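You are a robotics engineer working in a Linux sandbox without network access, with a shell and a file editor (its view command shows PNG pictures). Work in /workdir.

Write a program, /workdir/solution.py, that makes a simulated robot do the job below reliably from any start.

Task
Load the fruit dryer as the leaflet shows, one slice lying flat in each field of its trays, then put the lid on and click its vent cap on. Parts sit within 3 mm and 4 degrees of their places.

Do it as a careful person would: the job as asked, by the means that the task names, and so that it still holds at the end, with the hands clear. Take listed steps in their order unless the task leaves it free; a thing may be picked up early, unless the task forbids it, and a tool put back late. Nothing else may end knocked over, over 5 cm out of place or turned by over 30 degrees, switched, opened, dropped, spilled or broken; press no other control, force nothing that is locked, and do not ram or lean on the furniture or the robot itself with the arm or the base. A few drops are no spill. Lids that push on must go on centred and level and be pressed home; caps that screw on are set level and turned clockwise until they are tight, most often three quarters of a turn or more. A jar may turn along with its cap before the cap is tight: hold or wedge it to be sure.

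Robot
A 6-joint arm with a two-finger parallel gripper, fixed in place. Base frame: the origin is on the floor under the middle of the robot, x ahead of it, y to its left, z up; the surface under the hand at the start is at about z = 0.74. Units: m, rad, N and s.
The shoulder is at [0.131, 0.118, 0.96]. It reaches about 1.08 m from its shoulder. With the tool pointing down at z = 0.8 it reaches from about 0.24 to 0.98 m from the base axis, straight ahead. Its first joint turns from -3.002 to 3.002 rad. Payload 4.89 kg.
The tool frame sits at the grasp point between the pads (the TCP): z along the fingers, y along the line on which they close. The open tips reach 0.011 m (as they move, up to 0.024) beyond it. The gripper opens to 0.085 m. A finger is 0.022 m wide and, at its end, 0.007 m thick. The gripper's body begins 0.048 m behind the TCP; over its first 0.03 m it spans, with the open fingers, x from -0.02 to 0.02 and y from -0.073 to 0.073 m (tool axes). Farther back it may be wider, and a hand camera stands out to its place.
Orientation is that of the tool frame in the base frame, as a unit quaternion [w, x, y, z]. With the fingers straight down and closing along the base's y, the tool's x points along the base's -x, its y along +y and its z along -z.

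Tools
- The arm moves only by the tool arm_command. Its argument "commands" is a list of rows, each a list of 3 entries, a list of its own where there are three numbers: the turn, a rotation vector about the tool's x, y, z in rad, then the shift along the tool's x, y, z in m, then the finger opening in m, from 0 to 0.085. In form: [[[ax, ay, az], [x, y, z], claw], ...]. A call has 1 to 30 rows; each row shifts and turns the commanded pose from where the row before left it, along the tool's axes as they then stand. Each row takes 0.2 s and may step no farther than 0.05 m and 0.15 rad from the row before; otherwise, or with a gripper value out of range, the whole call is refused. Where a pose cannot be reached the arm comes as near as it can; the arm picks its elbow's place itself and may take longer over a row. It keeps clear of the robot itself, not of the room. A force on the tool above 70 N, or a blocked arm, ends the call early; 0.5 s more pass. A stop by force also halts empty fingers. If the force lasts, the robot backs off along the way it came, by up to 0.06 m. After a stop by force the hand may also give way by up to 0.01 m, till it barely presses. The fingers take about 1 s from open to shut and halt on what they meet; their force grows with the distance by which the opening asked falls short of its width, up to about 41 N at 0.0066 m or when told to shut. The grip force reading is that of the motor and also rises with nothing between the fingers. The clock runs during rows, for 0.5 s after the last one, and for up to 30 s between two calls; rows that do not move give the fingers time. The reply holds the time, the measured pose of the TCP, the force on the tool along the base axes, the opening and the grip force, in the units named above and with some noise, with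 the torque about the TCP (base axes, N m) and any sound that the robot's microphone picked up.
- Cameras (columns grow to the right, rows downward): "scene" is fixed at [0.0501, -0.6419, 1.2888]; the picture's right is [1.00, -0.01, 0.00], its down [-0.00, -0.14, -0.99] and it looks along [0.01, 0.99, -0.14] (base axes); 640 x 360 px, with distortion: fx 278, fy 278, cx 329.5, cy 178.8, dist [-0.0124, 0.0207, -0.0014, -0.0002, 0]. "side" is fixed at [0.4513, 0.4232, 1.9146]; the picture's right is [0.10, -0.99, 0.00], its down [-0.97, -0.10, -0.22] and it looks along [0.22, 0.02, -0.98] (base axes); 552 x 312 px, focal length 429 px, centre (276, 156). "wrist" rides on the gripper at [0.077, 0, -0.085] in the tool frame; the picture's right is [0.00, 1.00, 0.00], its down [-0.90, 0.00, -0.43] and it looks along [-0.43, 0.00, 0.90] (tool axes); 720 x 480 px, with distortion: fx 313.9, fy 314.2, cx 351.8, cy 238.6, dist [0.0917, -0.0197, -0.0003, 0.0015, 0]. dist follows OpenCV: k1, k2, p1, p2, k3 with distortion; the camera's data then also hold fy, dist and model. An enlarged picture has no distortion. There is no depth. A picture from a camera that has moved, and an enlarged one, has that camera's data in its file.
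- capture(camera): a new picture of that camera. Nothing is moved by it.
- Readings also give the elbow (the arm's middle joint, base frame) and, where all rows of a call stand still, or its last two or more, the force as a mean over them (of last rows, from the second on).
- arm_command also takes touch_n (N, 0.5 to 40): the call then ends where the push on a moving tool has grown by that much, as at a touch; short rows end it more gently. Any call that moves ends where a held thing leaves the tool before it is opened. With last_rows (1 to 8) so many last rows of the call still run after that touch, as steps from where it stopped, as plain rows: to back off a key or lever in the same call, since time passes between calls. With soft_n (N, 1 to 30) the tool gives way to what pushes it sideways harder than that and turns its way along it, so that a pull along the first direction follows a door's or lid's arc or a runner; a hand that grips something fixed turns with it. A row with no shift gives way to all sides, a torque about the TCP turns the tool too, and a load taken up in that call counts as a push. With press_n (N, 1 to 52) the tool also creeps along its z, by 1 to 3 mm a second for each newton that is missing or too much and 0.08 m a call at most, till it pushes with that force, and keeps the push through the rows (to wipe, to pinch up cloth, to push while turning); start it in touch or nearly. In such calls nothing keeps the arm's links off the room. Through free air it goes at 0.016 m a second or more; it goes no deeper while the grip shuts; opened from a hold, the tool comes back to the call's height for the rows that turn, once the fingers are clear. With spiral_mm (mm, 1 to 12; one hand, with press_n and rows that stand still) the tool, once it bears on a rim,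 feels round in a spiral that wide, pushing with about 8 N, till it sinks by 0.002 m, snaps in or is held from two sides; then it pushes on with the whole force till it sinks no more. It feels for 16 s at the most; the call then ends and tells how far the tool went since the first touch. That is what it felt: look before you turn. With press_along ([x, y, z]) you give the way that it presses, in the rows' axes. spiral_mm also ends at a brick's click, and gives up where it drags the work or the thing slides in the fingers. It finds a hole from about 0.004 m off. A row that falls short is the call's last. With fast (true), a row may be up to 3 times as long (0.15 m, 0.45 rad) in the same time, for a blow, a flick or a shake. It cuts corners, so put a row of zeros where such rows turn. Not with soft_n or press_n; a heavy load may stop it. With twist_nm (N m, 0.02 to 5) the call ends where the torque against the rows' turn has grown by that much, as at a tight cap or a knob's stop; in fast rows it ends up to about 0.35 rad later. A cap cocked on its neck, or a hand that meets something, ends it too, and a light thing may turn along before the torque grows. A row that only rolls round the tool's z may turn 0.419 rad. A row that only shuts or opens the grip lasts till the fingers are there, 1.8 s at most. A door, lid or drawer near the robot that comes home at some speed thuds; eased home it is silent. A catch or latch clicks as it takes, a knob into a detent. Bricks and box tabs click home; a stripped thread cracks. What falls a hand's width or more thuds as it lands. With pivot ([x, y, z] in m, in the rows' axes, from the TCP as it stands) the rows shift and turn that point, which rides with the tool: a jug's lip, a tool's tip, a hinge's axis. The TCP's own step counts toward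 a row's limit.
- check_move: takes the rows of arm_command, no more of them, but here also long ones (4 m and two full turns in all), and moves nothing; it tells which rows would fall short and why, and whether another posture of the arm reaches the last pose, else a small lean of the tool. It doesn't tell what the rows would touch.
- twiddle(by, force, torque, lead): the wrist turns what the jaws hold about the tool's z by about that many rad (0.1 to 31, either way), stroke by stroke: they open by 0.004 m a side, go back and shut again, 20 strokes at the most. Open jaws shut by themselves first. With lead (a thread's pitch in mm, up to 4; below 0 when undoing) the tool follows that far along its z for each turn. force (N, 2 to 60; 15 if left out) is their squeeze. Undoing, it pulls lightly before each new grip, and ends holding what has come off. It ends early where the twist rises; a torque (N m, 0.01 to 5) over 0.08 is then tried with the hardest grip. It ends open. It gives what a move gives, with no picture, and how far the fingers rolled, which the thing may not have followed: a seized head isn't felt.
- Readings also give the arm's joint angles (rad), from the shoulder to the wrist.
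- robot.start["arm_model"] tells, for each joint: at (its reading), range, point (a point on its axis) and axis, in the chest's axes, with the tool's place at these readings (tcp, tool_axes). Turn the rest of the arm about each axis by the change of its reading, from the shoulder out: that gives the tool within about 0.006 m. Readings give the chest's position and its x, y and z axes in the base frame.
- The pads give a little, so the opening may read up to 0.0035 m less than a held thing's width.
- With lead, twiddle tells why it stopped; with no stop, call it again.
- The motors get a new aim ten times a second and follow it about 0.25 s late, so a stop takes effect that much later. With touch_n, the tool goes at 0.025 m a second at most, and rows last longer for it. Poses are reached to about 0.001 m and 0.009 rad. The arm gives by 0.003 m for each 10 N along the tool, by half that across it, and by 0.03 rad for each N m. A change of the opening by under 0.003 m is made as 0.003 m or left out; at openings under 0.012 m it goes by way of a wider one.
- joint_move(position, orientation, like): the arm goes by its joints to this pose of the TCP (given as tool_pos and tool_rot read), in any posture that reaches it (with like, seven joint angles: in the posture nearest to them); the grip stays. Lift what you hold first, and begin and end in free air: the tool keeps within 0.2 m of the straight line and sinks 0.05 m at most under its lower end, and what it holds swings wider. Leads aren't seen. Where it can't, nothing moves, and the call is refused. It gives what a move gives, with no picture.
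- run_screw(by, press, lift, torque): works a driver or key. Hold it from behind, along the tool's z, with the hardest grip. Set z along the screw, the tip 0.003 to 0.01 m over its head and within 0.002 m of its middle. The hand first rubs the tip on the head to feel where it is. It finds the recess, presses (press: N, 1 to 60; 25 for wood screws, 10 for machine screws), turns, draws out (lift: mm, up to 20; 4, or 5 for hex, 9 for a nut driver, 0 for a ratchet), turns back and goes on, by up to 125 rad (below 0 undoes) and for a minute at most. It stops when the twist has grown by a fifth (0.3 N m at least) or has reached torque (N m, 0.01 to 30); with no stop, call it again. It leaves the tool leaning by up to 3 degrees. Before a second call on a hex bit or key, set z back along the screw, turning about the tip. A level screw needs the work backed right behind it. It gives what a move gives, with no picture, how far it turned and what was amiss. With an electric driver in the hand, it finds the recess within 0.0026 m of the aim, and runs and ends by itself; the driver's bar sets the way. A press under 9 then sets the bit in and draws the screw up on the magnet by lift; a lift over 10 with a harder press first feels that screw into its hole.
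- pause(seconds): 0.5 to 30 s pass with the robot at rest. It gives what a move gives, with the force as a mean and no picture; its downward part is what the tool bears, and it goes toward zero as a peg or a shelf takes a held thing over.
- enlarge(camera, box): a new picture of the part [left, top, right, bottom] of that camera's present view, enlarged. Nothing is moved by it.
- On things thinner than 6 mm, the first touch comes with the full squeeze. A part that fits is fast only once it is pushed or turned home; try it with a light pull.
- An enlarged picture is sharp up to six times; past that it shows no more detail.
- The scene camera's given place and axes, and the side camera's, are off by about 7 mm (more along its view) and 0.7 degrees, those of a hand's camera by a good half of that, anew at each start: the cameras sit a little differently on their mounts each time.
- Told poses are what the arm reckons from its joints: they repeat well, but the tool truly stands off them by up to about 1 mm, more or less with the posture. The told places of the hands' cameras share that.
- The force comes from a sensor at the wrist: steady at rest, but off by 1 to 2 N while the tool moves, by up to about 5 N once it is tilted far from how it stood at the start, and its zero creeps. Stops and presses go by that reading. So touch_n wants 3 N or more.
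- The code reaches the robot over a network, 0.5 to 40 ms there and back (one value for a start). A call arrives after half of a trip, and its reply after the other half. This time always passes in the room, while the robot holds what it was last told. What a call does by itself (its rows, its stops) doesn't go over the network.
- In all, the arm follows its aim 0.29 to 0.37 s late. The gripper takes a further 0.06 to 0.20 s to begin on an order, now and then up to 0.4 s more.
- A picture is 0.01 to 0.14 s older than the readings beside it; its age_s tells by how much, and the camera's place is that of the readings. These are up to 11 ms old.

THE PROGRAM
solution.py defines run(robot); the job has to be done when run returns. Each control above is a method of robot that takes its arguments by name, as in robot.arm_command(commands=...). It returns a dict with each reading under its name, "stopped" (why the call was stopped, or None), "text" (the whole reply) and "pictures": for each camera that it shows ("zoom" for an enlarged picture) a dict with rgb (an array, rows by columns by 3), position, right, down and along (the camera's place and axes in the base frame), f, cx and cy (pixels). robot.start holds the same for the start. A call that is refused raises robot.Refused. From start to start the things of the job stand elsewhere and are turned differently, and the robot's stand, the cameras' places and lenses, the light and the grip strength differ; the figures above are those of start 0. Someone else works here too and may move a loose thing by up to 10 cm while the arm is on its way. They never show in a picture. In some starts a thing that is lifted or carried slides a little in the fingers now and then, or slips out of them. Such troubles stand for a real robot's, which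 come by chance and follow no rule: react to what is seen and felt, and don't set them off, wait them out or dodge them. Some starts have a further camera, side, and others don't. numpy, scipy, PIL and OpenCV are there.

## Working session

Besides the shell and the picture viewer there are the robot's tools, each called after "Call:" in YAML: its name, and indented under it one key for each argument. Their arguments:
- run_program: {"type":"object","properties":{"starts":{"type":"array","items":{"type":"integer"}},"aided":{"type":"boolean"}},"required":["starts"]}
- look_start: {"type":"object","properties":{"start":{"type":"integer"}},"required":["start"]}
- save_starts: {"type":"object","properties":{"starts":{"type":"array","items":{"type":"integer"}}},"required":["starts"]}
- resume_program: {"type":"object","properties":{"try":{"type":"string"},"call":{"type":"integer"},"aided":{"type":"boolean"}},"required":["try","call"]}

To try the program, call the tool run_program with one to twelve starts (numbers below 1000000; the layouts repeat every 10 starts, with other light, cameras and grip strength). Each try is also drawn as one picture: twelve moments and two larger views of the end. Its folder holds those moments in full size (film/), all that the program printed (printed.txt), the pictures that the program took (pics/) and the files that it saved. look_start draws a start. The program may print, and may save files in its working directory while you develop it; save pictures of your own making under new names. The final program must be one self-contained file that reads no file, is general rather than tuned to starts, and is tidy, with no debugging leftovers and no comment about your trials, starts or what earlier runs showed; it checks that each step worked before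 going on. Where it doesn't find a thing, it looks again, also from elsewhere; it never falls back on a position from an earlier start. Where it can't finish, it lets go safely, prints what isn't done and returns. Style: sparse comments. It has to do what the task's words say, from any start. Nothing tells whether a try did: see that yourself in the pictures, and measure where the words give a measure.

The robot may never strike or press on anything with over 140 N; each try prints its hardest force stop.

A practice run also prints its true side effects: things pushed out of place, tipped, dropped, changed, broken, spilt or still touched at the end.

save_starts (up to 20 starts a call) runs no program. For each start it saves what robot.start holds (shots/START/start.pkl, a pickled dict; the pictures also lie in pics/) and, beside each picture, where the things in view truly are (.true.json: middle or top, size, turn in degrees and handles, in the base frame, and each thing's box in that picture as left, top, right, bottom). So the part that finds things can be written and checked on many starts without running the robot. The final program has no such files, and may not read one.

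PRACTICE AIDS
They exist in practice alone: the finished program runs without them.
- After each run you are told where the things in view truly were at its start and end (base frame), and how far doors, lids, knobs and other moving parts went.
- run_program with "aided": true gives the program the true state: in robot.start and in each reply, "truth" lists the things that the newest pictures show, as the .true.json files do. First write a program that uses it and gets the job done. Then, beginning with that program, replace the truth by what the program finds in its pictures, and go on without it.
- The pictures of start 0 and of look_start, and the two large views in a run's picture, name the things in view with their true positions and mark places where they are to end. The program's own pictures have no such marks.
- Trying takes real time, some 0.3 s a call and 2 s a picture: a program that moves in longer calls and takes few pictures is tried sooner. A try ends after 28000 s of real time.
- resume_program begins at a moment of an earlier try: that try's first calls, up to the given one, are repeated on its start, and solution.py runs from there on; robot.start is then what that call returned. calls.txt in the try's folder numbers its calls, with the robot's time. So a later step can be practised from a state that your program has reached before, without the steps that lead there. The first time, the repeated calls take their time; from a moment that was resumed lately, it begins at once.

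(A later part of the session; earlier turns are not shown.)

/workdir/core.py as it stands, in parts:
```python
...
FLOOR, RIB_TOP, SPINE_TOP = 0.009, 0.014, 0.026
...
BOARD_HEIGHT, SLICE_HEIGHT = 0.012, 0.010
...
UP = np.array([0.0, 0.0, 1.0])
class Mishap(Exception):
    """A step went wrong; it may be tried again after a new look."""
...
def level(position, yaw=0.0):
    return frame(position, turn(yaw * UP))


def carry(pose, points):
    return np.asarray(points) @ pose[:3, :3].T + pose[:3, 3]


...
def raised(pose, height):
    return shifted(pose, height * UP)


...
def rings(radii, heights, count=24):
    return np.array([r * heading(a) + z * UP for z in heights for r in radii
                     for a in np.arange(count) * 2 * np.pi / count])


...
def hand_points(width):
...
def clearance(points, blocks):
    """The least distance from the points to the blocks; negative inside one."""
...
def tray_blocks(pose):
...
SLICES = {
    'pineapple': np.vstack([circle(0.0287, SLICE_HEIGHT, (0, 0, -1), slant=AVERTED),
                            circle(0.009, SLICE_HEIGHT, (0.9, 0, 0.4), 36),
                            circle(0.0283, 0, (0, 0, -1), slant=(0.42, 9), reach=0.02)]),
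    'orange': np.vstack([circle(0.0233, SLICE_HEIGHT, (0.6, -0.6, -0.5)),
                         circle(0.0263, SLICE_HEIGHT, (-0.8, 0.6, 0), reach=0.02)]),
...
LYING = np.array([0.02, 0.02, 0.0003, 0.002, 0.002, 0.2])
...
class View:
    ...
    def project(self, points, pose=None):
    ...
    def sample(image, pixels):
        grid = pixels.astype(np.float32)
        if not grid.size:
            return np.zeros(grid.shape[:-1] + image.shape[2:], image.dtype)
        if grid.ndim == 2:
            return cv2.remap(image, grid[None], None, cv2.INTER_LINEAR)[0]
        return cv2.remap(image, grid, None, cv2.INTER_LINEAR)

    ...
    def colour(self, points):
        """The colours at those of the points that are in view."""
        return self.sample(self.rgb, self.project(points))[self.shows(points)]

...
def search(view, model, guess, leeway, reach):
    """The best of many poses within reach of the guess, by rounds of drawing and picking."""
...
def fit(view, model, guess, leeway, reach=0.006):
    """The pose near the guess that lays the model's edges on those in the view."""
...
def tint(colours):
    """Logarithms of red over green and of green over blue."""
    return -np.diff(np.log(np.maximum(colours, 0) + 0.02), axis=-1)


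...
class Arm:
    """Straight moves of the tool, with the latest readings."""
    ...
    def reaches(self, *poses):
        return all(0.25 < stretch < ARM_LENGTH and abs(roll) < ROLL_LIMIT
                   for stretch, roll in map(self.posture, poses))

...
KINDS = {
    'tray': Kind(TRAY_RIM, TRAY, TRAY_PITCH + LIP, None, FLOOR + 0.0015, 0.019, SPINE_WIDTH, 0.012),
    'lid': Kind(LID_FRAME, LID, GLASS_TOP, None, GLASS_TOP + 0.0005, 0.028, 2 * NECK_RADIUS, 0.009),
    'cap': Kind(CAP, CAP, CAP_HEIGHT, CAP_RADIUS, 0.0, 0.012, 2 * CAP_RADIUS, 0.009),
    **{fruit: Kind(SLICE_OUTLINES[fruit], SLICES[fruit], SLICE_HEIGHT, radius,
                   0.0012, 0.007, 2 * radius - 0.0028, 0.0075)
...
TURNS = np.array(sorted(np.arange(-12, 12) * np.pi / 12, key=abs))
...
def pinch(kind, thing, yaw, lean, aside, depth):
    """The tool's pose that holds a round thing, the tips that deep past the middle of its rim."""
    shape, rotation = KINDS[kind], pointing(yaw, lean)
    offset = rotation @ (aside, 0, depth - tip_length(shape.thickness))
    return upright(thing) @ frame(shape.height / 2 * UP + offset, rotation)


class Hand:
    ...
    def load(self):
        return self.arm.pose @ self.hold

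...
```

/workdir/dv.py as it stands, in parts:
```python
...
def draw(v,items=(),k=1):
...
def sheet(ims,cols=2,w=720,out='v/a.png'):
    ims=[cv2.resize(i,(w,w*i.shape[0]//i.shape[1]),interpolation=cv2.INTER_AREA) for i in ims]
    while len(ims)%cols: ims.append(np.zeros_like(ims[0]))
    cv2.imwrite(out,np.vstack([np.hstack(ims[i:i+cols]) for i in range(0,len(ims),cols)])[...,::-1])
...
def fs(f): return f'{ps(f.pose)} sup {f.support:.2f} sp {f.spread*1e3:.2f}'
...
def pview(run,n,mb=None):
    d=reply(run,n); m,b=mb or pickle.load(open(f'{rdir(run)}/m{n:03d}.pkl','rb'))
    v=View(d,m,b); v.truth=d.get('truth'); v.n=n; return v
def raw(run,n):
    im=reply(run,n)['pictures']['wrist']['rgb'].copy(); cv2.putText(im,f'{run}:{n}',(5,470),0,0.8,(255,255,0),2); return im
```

```bash
cd /workdir; grep -n -A1 "> follow_stack" runs/026_start13/log.txt | grep "fit V" | cut -c1-130 | awk 'NR%6==1 || /V1[89]/' ; sed -n '2776,2830p' runs/026_start13/log.txt | cut -c1-190
```

```text
318-    fit V14 688 [0.7653 0.4404 0.7399 y-90.0 t0.0] -> [0.7655 0.4404 0.7400 y-90.0 t0.0] sup 1.00 sp 0.11
365-    fit V19 1134 [0.7655 0.4404 0.7979 y-90.0 t0.0] -> [0.7655 0.4401 0.7977 y-90.2 t0.0] sup 0.74 sp 0.09
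545-      fit V30 1134 [0.7694 0.4420 0.7979 y-91.6 t0.0] -> [0.7696 0.4420 0.7979 y-91.7 t0.0] sup 0.87 sp 0.05
1133-    fit V63 1134 [0.7692 0.4419 0.7979 y-91.7 t0.0] -> [0.7694 0.4415 0.7978 y-91.7 t0.0] sup 0.69 sp 0.09
1864-      fit V112 1134 [0.7696 0.4417 0.7979 y-91.7 t0.0] -> [0.7697 0.4416 0.7977 y-91.7 t0.1] sup 1.00 sp 0.08
2296-    fit V151 1134 [0.7695 0.4415 0.8259 y-91.8 t0.0] -> [0.7696 0.4416 0.8257 y-91.8 t0.0] sup 0.67 sp 0.10
2563-      fit V167 1134 [0.7696 0.4418 0.8259 y-91.8 t0.0] -> [0.7698 0.4417 0.8258 y-91.8 t0.0] sup 0.87 sp 0.08
2745-    fit V186 1134 [0.7697 0.4416 0.8259 y-91.7 t0.0] -> [0.7696 0.4417 0.8255 y-91.7 t0.1] sup 0.74 sp 0.09
2803-      fit V189 1134 [0.7696 0.4417 0.8259 y-91.7 t0.0] -> [0.7683 0.4415 0.8264 y-91.9 t0.1] sup 0.48 sp 0.09
2849-    fit V195 1134 [0.8109 0.4042 0.8259 y178.0 t0.0] -> [0.8048 0.4047 0.8261 y178.1 t0.0] sup 0.40 sp 0.11
2855-    fit V196 1134 [0.7696 0.4416 0.8259 y88.2 t0.0] -> [0.7690 0.4418 0.8257 y88.2 t0.1] sup 0.52 sp 0.16
2861-    fit V197 1134 [0.7696 0.4416 0.8259 y88.2 t0.0] -> [0.7693 0.4417 0.8255 y88.2 t0.0] sup 0.62 sp 0.10
  > lay  kiwi (0.0740 -0.0390)
    > next_loose  kiwi
    < next_loose = [0.6778 0.2579 0.7515 y-107.2 t0.0]
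    > take  kiwi [0.6778 0.2579 0.7515 y-107.2 t0.0] ((0.8218 0.0000) (0.5718 0.0000) (1.0718 0.0000))
      #534 t1150.5 n10 [0.6778, 0.2575, 0.8252] F [0.1, -0.5, 0.4] w 0.0585 0.0
      #535 PIC 187
      fit V187 84 [0.6778 0.2579 0.7515 y-107.2 t0.0] -> [0.6782 0.2588 0.7507 y-107.2 t0.2] sup 1.00 sp 0.24
        #536 t1155.9 n26 [0.6787, 0.2588, 0.7708] F [-0.2, 0.1, 0.9] w 0.0585 0.1 stopped in row 24: the force on the tool changed by as much as was asked; the commanded pose now lies on the
      < lower  [0.6782 0.2588 0.7747 y-147.2 t180.0] 0.0110 = -0.0039
      #537 t1157.0 n2 [0.6769, 0.2576, 0.7757] F [0.0, -0.3, -0.4] w 0.0585 0.1
      > close_on  kiwi [0.6778 0.2585 0.7518 y32.8 t0.0]
        #538 t1159.1 n5 [0.6769, 0.2576, 0.7759] F [-0.3, -0.5, 0.0] w 0.0437 0.8
      > check_hold 
        #539 PIC 188
        fit V188 84 [0.6780 0.2581 0.7518 y32.8 t0.0] -> [0.6779 0.2582 0.7516 y32.8 t1.3] sup 1.00 sp 0.17
        fit V188 84 [0.6780 0.2581 0.7518 y32.8 t0.0] -> [0.6779 0.2581 0.7517 y32.8 t0.9] sup 1.00 sp 0.16
      < check_hold = V188
    < take = [0.6778 0.2585 0.7518 y32.8 t0.0]
    > carry_to  [0.7284 0.3689 0.8349 y43.3 t0.0]
      #540 t1162.7 n14 [0.7266, 0.3683, 0.8988] F [-0.6, -0.7, -0.5] w 0.0437 0.9
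      > check_hold 
        #541 PIC 189
        fit V189 84 [0.7276 0.3691 0.8747 y43.3 t0.1] -> [0.7274 0.3688 0.8745 y43.3 t1.0] sup 0.98 sp 0.17
        fit V189 84 [0.7276 0.3691 0.8747 y43.3 t0.1] -> [0.7274 0.3687 0.8747 y43.3 t0.7] sup 1.00 sp 0.17
      < check_hold = V189
    < carry_to = V189
    > follow_stack  V189
      fit V189 1134 [0.7696 0.4417 0.8259 y-91.7 t0.0] -> [0.7683 0.4415 0.8264 y-91.9 t0.1] sup 0.48 sp 0.09
      fit V189 1134 [0.8026 0.4047 0.8259 y180.0 t0.0] -> [0.8030 0.4046 0.8259 y178.1 t0.0] sup 0.45 sp 0.10
      fit V189 1134 [0.8123 0.4043 0.8259 y178.1 t0.0] -> [0.8109 0.4042 0.8258 y178.0 t0.2] sup 0.75 sp 0.11
    < follow_stack = True
    > set_down  [0.7383 0.4457 0.8349 y43.0 t0.0]
      > lower_onto  [0.7383 0.4457 0.8349 y43.0 t0.0] 0.0010
          #542 t1169.0 n28 [0.7355, 0.4454, 0.8657] F [0.3, -0.5, 1.5] w 0.0437 1.1 stopped in row 25: the force on the tool changed by as much as was asked; the commanded pose now lies on t
        < lower  [0.7373 0.4450 0.8590 y-136.9 t179.7] 0.0010 = 0.0067
      < lower_onto = 0.0067
    ! set_down Mishap('the kiwi caught on something')
  ! lay Mishap('the kiwi caught on something')
! fill Mishap('the kiwi caught on something')
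> let_go 
  > holding 
    #543 PIC 190
  < holding = True
  > put_back 
    > resting_pose 
    < resting_pose = [0.6755 0.2575 0.7759 y-151.8 t179.8]
    #544 t1173.0 n16 [0.6754, 0.2574, 0.8597] F [-0.1, -0.5, -0.4] w 0.0437 1.1
      #545 t1178.5 n24 [0.676, 0.2576, 0.7763] F [-0.5, -0.6, 0.5] w 0.0437 1.2
    < lower  [0.6755 0.2575 0.7759 y-151.8 t179.8] 0.0010 = 0.0004
    > release  0.0140
      #546 t1179.7 n1 [0.676, 0.2576, 0.7763] F [-0.4, -0.3, 0.6] w 0.0577 0.0
      #547 t1181.2 n4 [0.6757, 0.2577, 0.8107] F [-0.2, -0.6, -0.9] w 0.0577 0.1
  #548 t1182.5 n1 [0.6758, 0.2577, 0.8107] F [-0.1, -0.5, -1.1] w 0.0624 0.1
  #549 t1184.3 n6 [0.6756, 0.2578, 0.9144] F [0.0, -0.5, -0.5] w 0.0624 0.0
  #550 t1185.6 n1 [0.6757, 0.2578, 0.9145] F [0.1, -0.6, -0.5] w 0.0853 0.1
```

```bash
cd /workdir; grep -n "fit V[0-9]* 156 \[0.5[01].. 0.17" runs/026_start13/log.txt | head -5 | cut -c1-150; cat > t41.py <<'E'
from dv import *
ims=[]
for n in (10,42):
    v=pview('26/13',n); ims.append(raw('26/13',n))
    for P in ((0.5084,0.174),(0.508,0.091),(0.592,0.258),(0.676,0.174)):
        p=level((*P,0.752))
        t=tint(v.colour(carry(p, rings((0.013, 0.016, 0.019), [SLICE_HEIGHT]))))
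        if len(t):
            r=np.hypot(*t.T); m=np.median(t[r>=np.median(r)],axis=0); print(n,P,len(t),np.hypot(*m).round(2),np.degrees(np.arctan2(m[1],m[0])).round())
sheet(ims)
E
python t41.py; sed -n '/> survey/,/< survey/p' runs/026_start13/log.txt | grep -n "PIC" | head
```

```text
123:  fit V10 156 [0.5096 0.1722 0.7519 y0.0 t0.0] -> [0.5085 0.1743 0.7520 y-0.0 t0.0] sup 0.81 sp 0.15
830:      fit V42 156 [0.5094 0.1742 0.7519 y0.0 t0.0] -> [0.5084 0.1740 0.7520 y-0.0 t0.0] sup 0.96 sp 0.15
1323:      fit V69 156 [0.5090 0.1759 0.7519 y0.0 t0.0] -> [0.5085 0.1743 0.7520 y-0.0 t0.0] sup 0.88 sp 0.14
1380:      fit V70 156 [0.5101 0.1774 0.7519 y0.0 t0.0] -> [0.5081 0.1746 0.7517 y0.0 t0.1] sup 1.00 sp 0.25
1528:      fit V73 156 [0.5081 0.1746 0.7517 y0.0 t0.1] -> [0.5086 0.1745 0.7518 y-0.0 t0.7] sup 1.00 sp 0.23
10 (0.5084, 0.174) 72 0.3 73.0
10 (0.508, 0.091) 72 0.66 75.0
10 (0.592, 0.258) 72 0.76 76.0
10 (0.676, 0.174) 72 0.84 79.0
42 (0.5084, 0.174) 72 0.3 71.0
42 (0.508, 0.091) 72 0.03 62.0
42 (0.592, 0.258) 72 0.05 65.0
42 (0.676, 0.174) 72 0.03 67.0
3:  #18 PIC 9
62:  #20 PIC 10
119:  #22 PIC 11
178:  #24 PIC 12
233:  #26 PIC 13
288:  #28 PIC 14
298:    #30 PIC 15
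306:      #34 PIC 16
315:      #36 PIC 17
330:  #41 PIC 18
```

View /workdir/v/a.png

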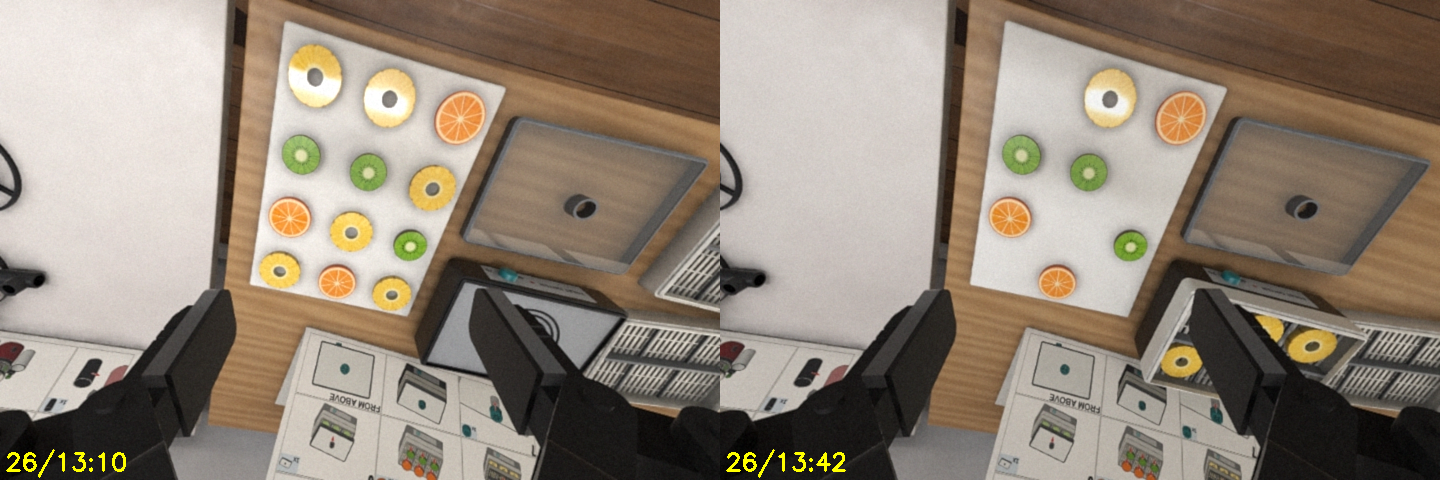

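```bash
cd /workdir; n=$(grep -n "pick_up  pineapple" runs/026_start1/log.txt | head -1 | cut -d: -f1); sed -n "$((n-30)),$((n+60))p" runs/026_start1/log.txt | grep -v "fit V.*sup 0\.[0-3]" | grep -v "^ *#[0-9]* t" | cut -c1-200; grep -n "DROP\|HUNT" runs/026_start1/log.txt | cut -c1-100
```

```text
  > follow_stack  V109
    fit V109 1134 [0.7724 0.4416 0.8267 y-87.8 t0.0] -> [0.7726 0.4413 0.8265 y-87.7 t0.0] sup 0.77 sp 0.09
  < follow_stack = True
< view_stack = V109
> fill  V109 
  > note_laid  V109
    fit V109 156 [0.8076 0.5183 0.8357 y0.0 t0.0] -> [0.8074 0.5177 0.8354 y0.0 t0.0] sup 0.51 sp 0.20
    fit V109 156 [0.8136 0.3683 0.8357 y0.0 t0.0] -> [0.8137 0.3689 0.8354 y-0.0 t0.0] sup 0.52 sp 0.21
    fit V109 156 [0.8096 0.4443 0.8357 y0.0 t0.0] -> [0.8104 0.4435 0.8354 y0.0 t0.0] sup 0.47 sp 0.17
    fit V109 120 [0.8056 0.5163 0.8357 y0.0 t0.0] -> [0.8076 0.5180 0.8360 y-0.0 t0.0] sup 1.00 sp 0.15
    fit V109 120 [0.8096 0.4443 0.8357 y0.0 t0.0] -> [0.8108 0.4435 0.8359 y0.0 t0.0] sup 1.00 sp 0.13
    fit V109 120 [0.8116 0.3703 0.8357 y0.0 t0.0] -> [0.8140 0.3687 0.8359 y0.0 t0.0] sup 1.00 sp 0.17
    fit V109 84 [0.7336 0.4403 0.8357 y0.0 t0.0] -> [0.7339 0.4398 0.8355 y0.0 t0.0] sup 1.00 sp 0.08
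    fit V109 84 [0.7316 0.5143 0.8357 y0.0 t0.0] -> [0.7307 0.5144 0.8353 y0.0 t0.0] sup 1.00 sp 0.10
    fit V109 84 [0.7376 0.3663 0.8357 y0.0 t0.0] -> [0.7370 0.3659 0.8355 y0.0 t0.0] sup 1.00 sp 0.12
  > pick_up  pineapple [0.8074 0.5177 0.8354 y0.0 t0.0] 
    < lower  [0.8027 0.5130 0.8560 y45.0 t157.1] = 0.0140
  ! pick_up Mishap('the fingers met something above the pineapple')
! fill Mishap('the fingers met something above the pineapple')
> let_go 
> recover  pineapple [0.8074 0.5177 0.8354 y0.0 t0.0]
  > find_stray  pineapple [0.8074 0.5177 0.8354 y0.0 t0.0]
    #322 PIC 110
    #324 PIC 111
    #326 PIC 112
    #328 PIC 113
    HUNT pineapple [110, 111, 112, 113] [0.6130 0.7609 0.7618 y-54.1 t48.2] 0.0914823195492277 marks [[0.0, -0.0, 0.0, -0.0], [0.09, -0.1, 0.0, -0.06]] truth (0.2822 (0.7310 0.5130 0.8120) 0) cpu 5
    #330 PIC 114
    #332 PIC 115
    #334 PIC 116
    #336 PIC 117
    #338 PIC 118
    HUNT pineapple [114, 115, 116, 117, 118] [0.7709 0.5794 0.7804 y171.4 t86.9] 0.02339444246267515 marks [[0.0, 0.0, 0.0, 0.0, 0.0], [0.0, 0.0, 0.0, -0.02, 0.0]] truth (0.0835 (0.8080 0.5160 0.8120)
    #340 PIC 119
    #342 PIC 120
    #344 PIC 121
    #346 PIC 122
    HUNT pineapple [119, 120, 121, 122] [0.7303 0.3897 0.8614 y-14.1 t36.2] 0.08989055079744887 marks [[0.0, 0.0, 0.38, 0.0], [-0.09, 0.0, -0.44, 0.0]] truth (0.0603 (0.7360 0.3650 0.8120) 0) cpu 6
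  ! find_stray Mishap('the pineapple is not in sight')
! recover Mishap('the pineapple is not in sight')
> let_go 
> view_stack 
  #350 PIC 123
  > follow_stack  V123
    fit V123 1134 [0.7726 0.4413 0.8267 y-87.7 t0.0] -> [0.7721 0.4413 0.8265 y-87.7 t0.1] sup 0.85 sp 0.09
  < follow_stack = True
< view_stack = V123
> fill  V123 
  > note_laid  V123
    fit V123 156 [0.8131 0.3683 0.8357 y0.0 t0.0] -> [0.8134 0.3690 0.8354 y-0.0 t0.0] sup 0.43 sp 0.21
    fit V123 156 [0.8071 0.5183 0.8357 y0.0 t0.0] -> [0.8066 0.5178 0.8356 y-0.0 t0.0] sup 0.50 sp 0.22
1216:      DROP orange 2 19
1242:    HUNT orange [70, 71, 72, 73] [0.7643 0.1757 0.7518 y-54.0 t0.6] 1.4342452207201704 marks [[
1301:      DROP orange 13 19
1327:    HUNT orange [79, 80, 81, 82] [0.7883 0.2663 0.7523 y178.8 t1.3] 1.2590788123522736 marks [[
1384:      DROP kiwi 1 14
1410:    HUNT kiwi [88, 89, 90, 91] [0.6783 0.2563 0.7520 y-127.9 t1.3] 1.8073141163833126 marks [[0
1469:      DROP kiwi 4 14
1495:    HUNT kiwi [97, 98, 99, 100] [0.6826 0.2655 0.7519 y-153.5 t1.3] 1.8004888832192445 marks [[
1699:    HUNT pineapple [110, 111, 112, 113] [0.6130 0.7609 0.7618 y-54.1 t48.2] 0.0914823195492277 
1710:    HUNT pineapple [114, 115, 116, 117, 118] [0.7709 0.5794 0.7804 y171.4 t86.9] 0.023394442462
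1719:    HUNT pineapple [119, 120, 121, 122] [0.7303 0.3897 0.8614 y-14.1 t36.2] 0.08989055079744887
1829:      DROP cap 7 30
1854:    HUNT cap [132, 133, 134, 135] [0.6321 0.7529 0.7397 y54.1 t1.7] 1.0586094592531183 marks [[
```

```bash
cd /workdir; grep -n -B32 "fill Mishap('a slice of orange" runs/026_start2/log.txt | grep "fit V.* 120 \|PIC" | head -5 | cut -c1-140;  python - <<'E'
from dv import *
import re
L=open('runs/026_start2/log.txt').read(); i=L.index("fill Mishap('a slice of orange"); n=int(re.findall(r'PIC (\d+)',L[:i])[-1])
sheet([raw('26/13',197),raw('26/2',n)],2,900)
E
```

```text
1520-  #298 PIC 100
1535-    fit V100 120 [0.8090 0.3837 0.8357 y0.0 t0.0] -> [0.8106 0.3839 0.8355 y0.0 t0.1] sup 0.48 sp 0.18
1536-    fit V100 120 [0.8090 0.4577 0.8357 y0.0 t0.0] -> [0.8103 0.4569 0.8358 y-0.0 t0.0] sup 1.00 sp 0.16
1537-    fit V100 120 [0.8050 0.5297 0.8357 y0.0 t0.0] -> [0.8070 0.5319 0.8358 y-0.0 t0.0] sup 1.00 sp 0.19
1538-    fit V100 120 [0.7290 0.5217 0.8357 y0.0 t0.0] -> [0.7342 0.5247 0.8358 y-0.0 t0.0] sup 0.10 sp 0.17
```

View /workdir/v/a.png

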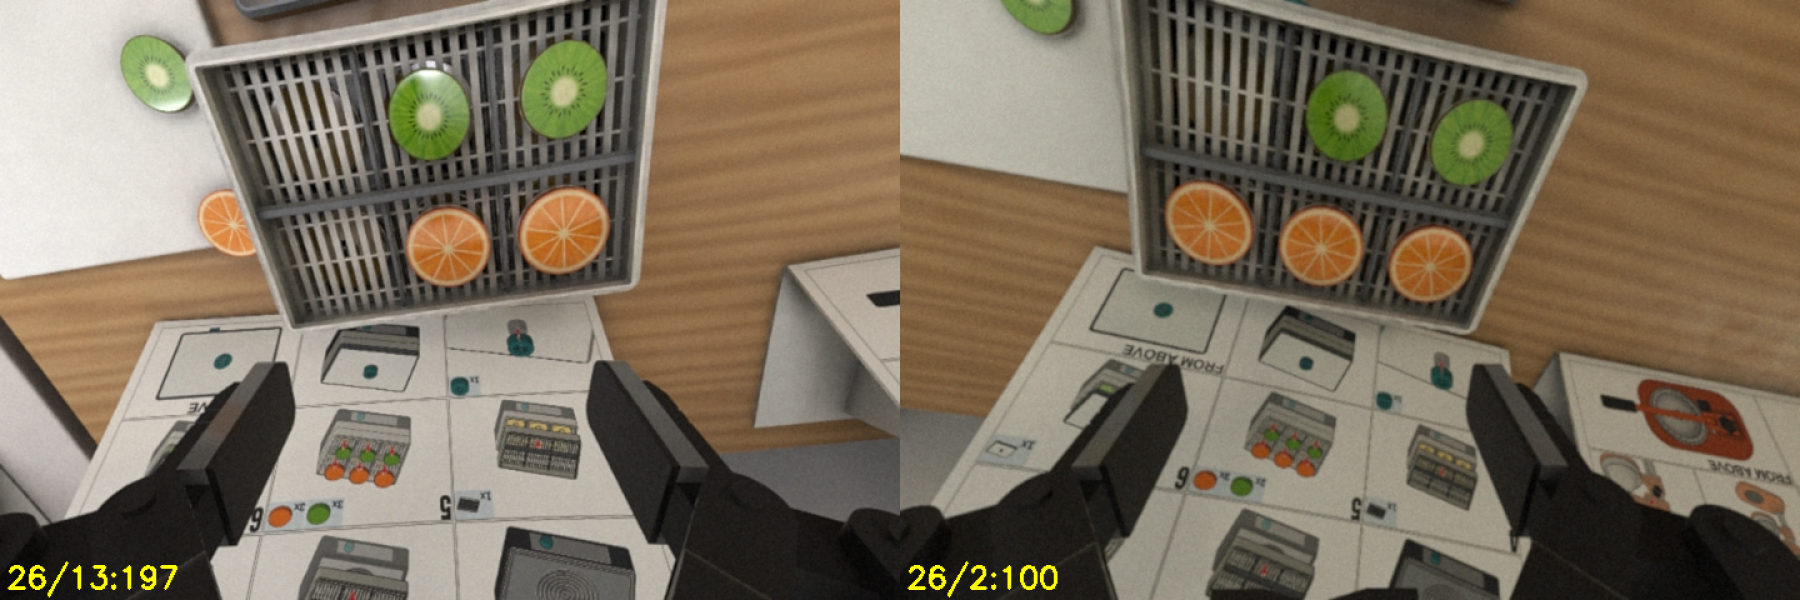

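```bash
cd /workdir; cat > t42.py <<'E'
from dv import *
ims=[]
for run,n,Ps in (('26/13',197,((0.8088,0.4405),(0.8115,0.5143))),('26/2',100,((0.8106,0.3839),(0.8103,0.4569)))):
    v=pview(run,n)
    for P in Ps:
        p=level((*P,0.8355)); f=fit(v,SLICES['orange'],p,LYING); 
        R=np.arange(0.020,0.030,0.0005)
        prof=[np.median(v.sample(v.lab,v.project(carry(f.pose,rings([r],[0.01],60))))[:,1]) for r in R]
        print(run,fs(f),np.round(prof).astype(int))
        m=v.project(carry(p,0.01*UP[None]))[0].astype(int)
        im=draw(v,[(SLICES['orange'],f.pose)],6); ims.append(im[(m[1]-45)*6:(m[1]+45)*6,(m[0]-45)*6:(m[0]+45)*6])
sheet(ims,4,450)
E
python t42.py
```

```text
26/13 [0.8083 0.4404 0.8355 yaw -13.33 tilt 0.02] sup 1.00 sp 0.15 [19 18 17 15 13 10  8  6  6  6  8  9 11 12 11  9  6  4  2  1]
26/13 [0.8114 0.5141 0.8355 yaw -4.13 tilt 0.01] sup 1.00 sp 0.16 [19 19 19 18 17 15 13 10  7  5  5  6  9 11 13 13 10  7  4  3]
26/2 [0.8105 0.3838 0.8355 yaw 6.03 tilt 0.03] sup 0.77 sp 0.18 [22 21 20 19 16 14 11  8  7  7  7  8 10 12 13 12 10  7  4  3]
26/2 [0.8104 0.4569 0.8355 yaw -1.70 tilt 0.00] sup 1.00 sp 0.17 [22 21 21 20 18 16 14 11  8  7  6  7  9 11 13 13 12  9  7  5]
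```

View /workdir/v/a.png

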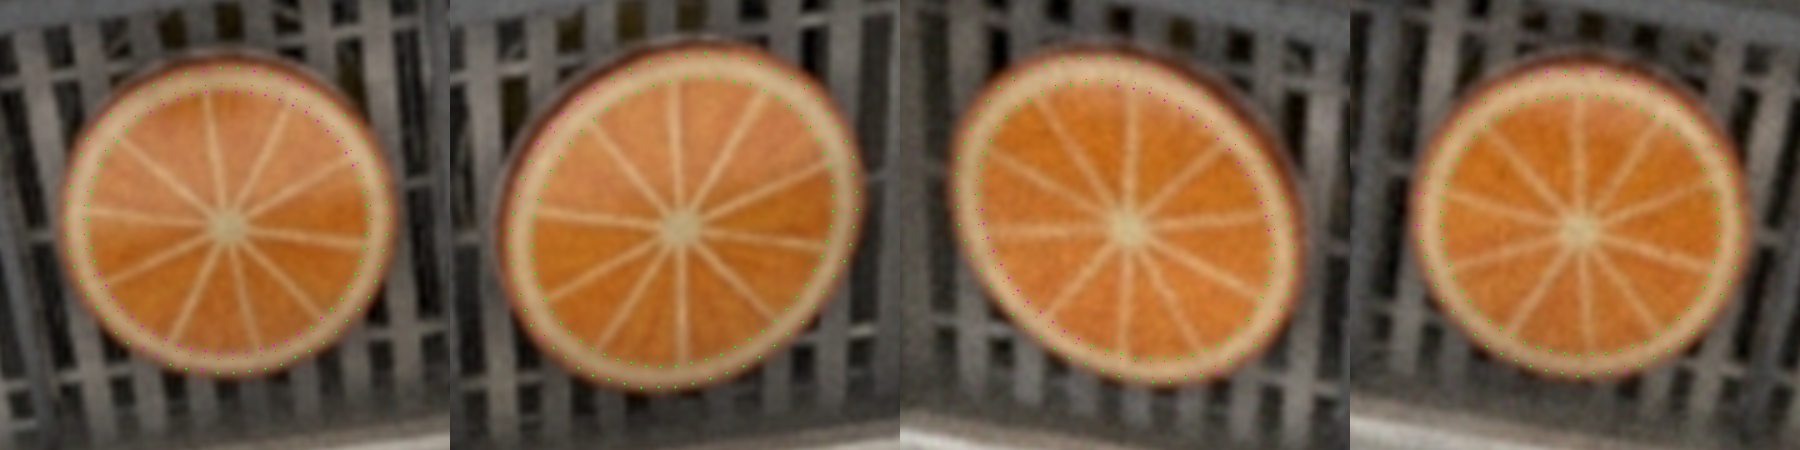

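```bash
cd /workdir; cat > t43.py <<'E'
from dv import *
class R: start={'chest position':np.array([0,0,0.96]),'tool_pos':[0.6,0.4,1],'tool_rot':[0,0,1,0],'width':0.085}
arm=Arm(R)
top=level((0.77,0.44,0.826),np.radians(-92)); B=tray_blocks(top)
for kind in ('orange','kiwi'):
  sh=KINDS[kind]
  for place in ((-0.074,0.039),(0,0.039),(0.074,-0.039)):
    for off in ((0,0),(-0.005,0.004),(0.005,-0.004)):
      thing=level(carry(top,(place[0]+off[0],place[1]+off[1],FLOOR))); res=[]
      for play in (0.0075,0.005,0.003):
        hand=np.vstack([hand_points(sh.thickness),hand_points(sh.thickness+2*play)]); best=(-9,)
        for yaw,lean,aside,depth in product(TURNS,np.arange(-3,4)*0.2,(0,0.006,-0.006),(0.0025,)):
            p=pinch(kind,thing,yaw,lean,aside,depth)
            if arm.reaches(p,raised(p,0.06)): best=max(best,(round(clearance(carry(p,hand),B[1:])*1e3,1),round(np.degrees(yaw)),round(lean,1),aside))
        res.append(best)
      print(kind,place,off,res)
E
python t43.py | sed 's/np.float64//g; s/[()]//g'
```

```text
orange -0.074, 0.039 0, 0 [-2.1, 45, 0.2, 0.006, -0.9, 45, 0.2, 0, -0.4, 45, 0.2, 0]
orange -0.074, 0.039 -0.005, 0.004 [-2.0, 45, 0.4, 0.006, -0.9, 45, 0.2, 0.006, -1.3, 45, 0.2, 0.006]
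orange -0.074, 0.039 0.005, -0.004 [-1.2, 30, 0.2, 0, -0.4, 135, -0.4, 0.006, 0.7, 45, 0.2, -0.006]
orange 0, 0.039 0, 0 [1.1, 150, 0.0, 0, 0.9, 30, 0.6, -0.006, 1.7, 30, 0.4, -0.006]
orange 0, 0.039 -0.005, 0.004 [-0.2, 30, 0.2, 0, -0.1, 30, 0.4, 0, 0.0, 45, 0.0, 0.006]
orange 0, 0.039 0.005, -0.004 [0.1, 30, 0.2, -0.006, -0.4, 135, -0.4, 0.006, 0.7, 45, 0.2, -0.006]
orange 0.074, -0.039 0, 0 [-2.0, 45, 0.0, -0.006, -0.5, 135, 0.0, 0, 0.9, 135, 0.0, 0]
orange 0.074, -0.039 -0.005, 0.004 [-0.8, 135, 0.2, -0.006, -0.4, 135, 0.4, -0.006, 0.7, 45, -0.2, 0.006]
orange 0.074, -0.039 0.005, -0.004 [-2.0, 45, -0.4, -0.006, -0.9, 45, -0.2, -0.006, 0.0, 45, 0.0, -0.006]
kiwi -0.074, 0.039 0, 0 [0.7, 45, 0.2, 0, 1.3, 45, 0.6, -0.006, 2.5, 45, 0.6, -0.006]
kiwi -0.074, 0.039 -0.005, 0.004 [-0.4, 45, 0.2, 0.006, 0.9, 45, 0.2, 0.006, 2.4, 45, 0.2, 0.006]
kiwi -0.074, 0.039 0.005, -0.004 [0.9, 45, 0.2, -0.006, 1.1, 45, 0.2, -0.006, 2.5, 45, 0.2, -0.006]
kiwi 0, 0.039 0, 0 [2.9, 30, 0.4, -0.006, 3.0, 135, 0.0, 0, 3.8, 135, -0.6, 0.006]
kiwi 0, 0.039 -0.005, 0.004 [0.8, 30, 0.2, 0.006, 2.2, 45, 0.0, 0.006, 3.7, 45, 0.0, 0.006]
kiwi 0, 0.039 0.005, -0.004 [1.0, 150, -0.6, 0.006, 2.1, 45, 0.0, -0.006, 3.5, 45, 0.0, -0.006]
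kiwi 0.074, -0.039 0, 0 [1.3, 135, 0.0, 0, 3.0, 135, 0.0, 0, 3.6, 135, 0.0, 0]
kiwi 0.074, -0.039 -0.005, 0.004 [1.0, 135, 0.2, -0.006, 2.1, 45, 0.0, 0.006, 3.5, 45, 0.0, 0.006]
kiwi 0.074, -0.039 0.005, -0.004 [0.4, 45, 0.0, -0.006, 2.2, 45, 0.0, -0.006, 3.7, 45, 0.0, -0.006]
```

```bash
cd /workdir; cat > t44.py <<'E'
from dv import *
import re,os
# supports of slice fits against truth, in aided runs
rows=[]
for d in sorted(glob.glob('runs/02[126]_start*')):
    run=d[5:8]+'/'+d[14:]; cache={}
    for l in open(d+'/log.txt'):
        m=re.search(r'fit V(\d+) 156 \[.*?\] -> \[(\S+) (\S+) (\S+) .*sup (\S+)',l)
        if m and float(m[5])>=0.45:
            n=int(m[1])
            if n not in cache: cache[n]=pickle.load(open(f'{d}/p{n:03d}.pkl','rb')).get('truth') or []
            P=np.array([float(m[i]) for i in (2,3,4)])+0.005*UP
            T=[x['name'] for x in cache[n] if np.linalg.norm(np.array(x['centre'])-P)<0.006]
            rows.append((T[0] if T else 'none',float(m[5])))
for k in set(r[0] for r in rows):
    s=np.array([r[1] for r in rows if r[0]==k]); print(k,len(s),np.histogram(s,[0.45,0.5,0.55,0.6,0.65,0.7,0.8,1.01])[0])
E
python t44.py
```

```text
pineapple ring 960 [  0   0   1   4   5  59 891]
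none 97 [61 18  8  4  3  0  3]
orange slice 102 [66 14  1 21  0  0  0]
```

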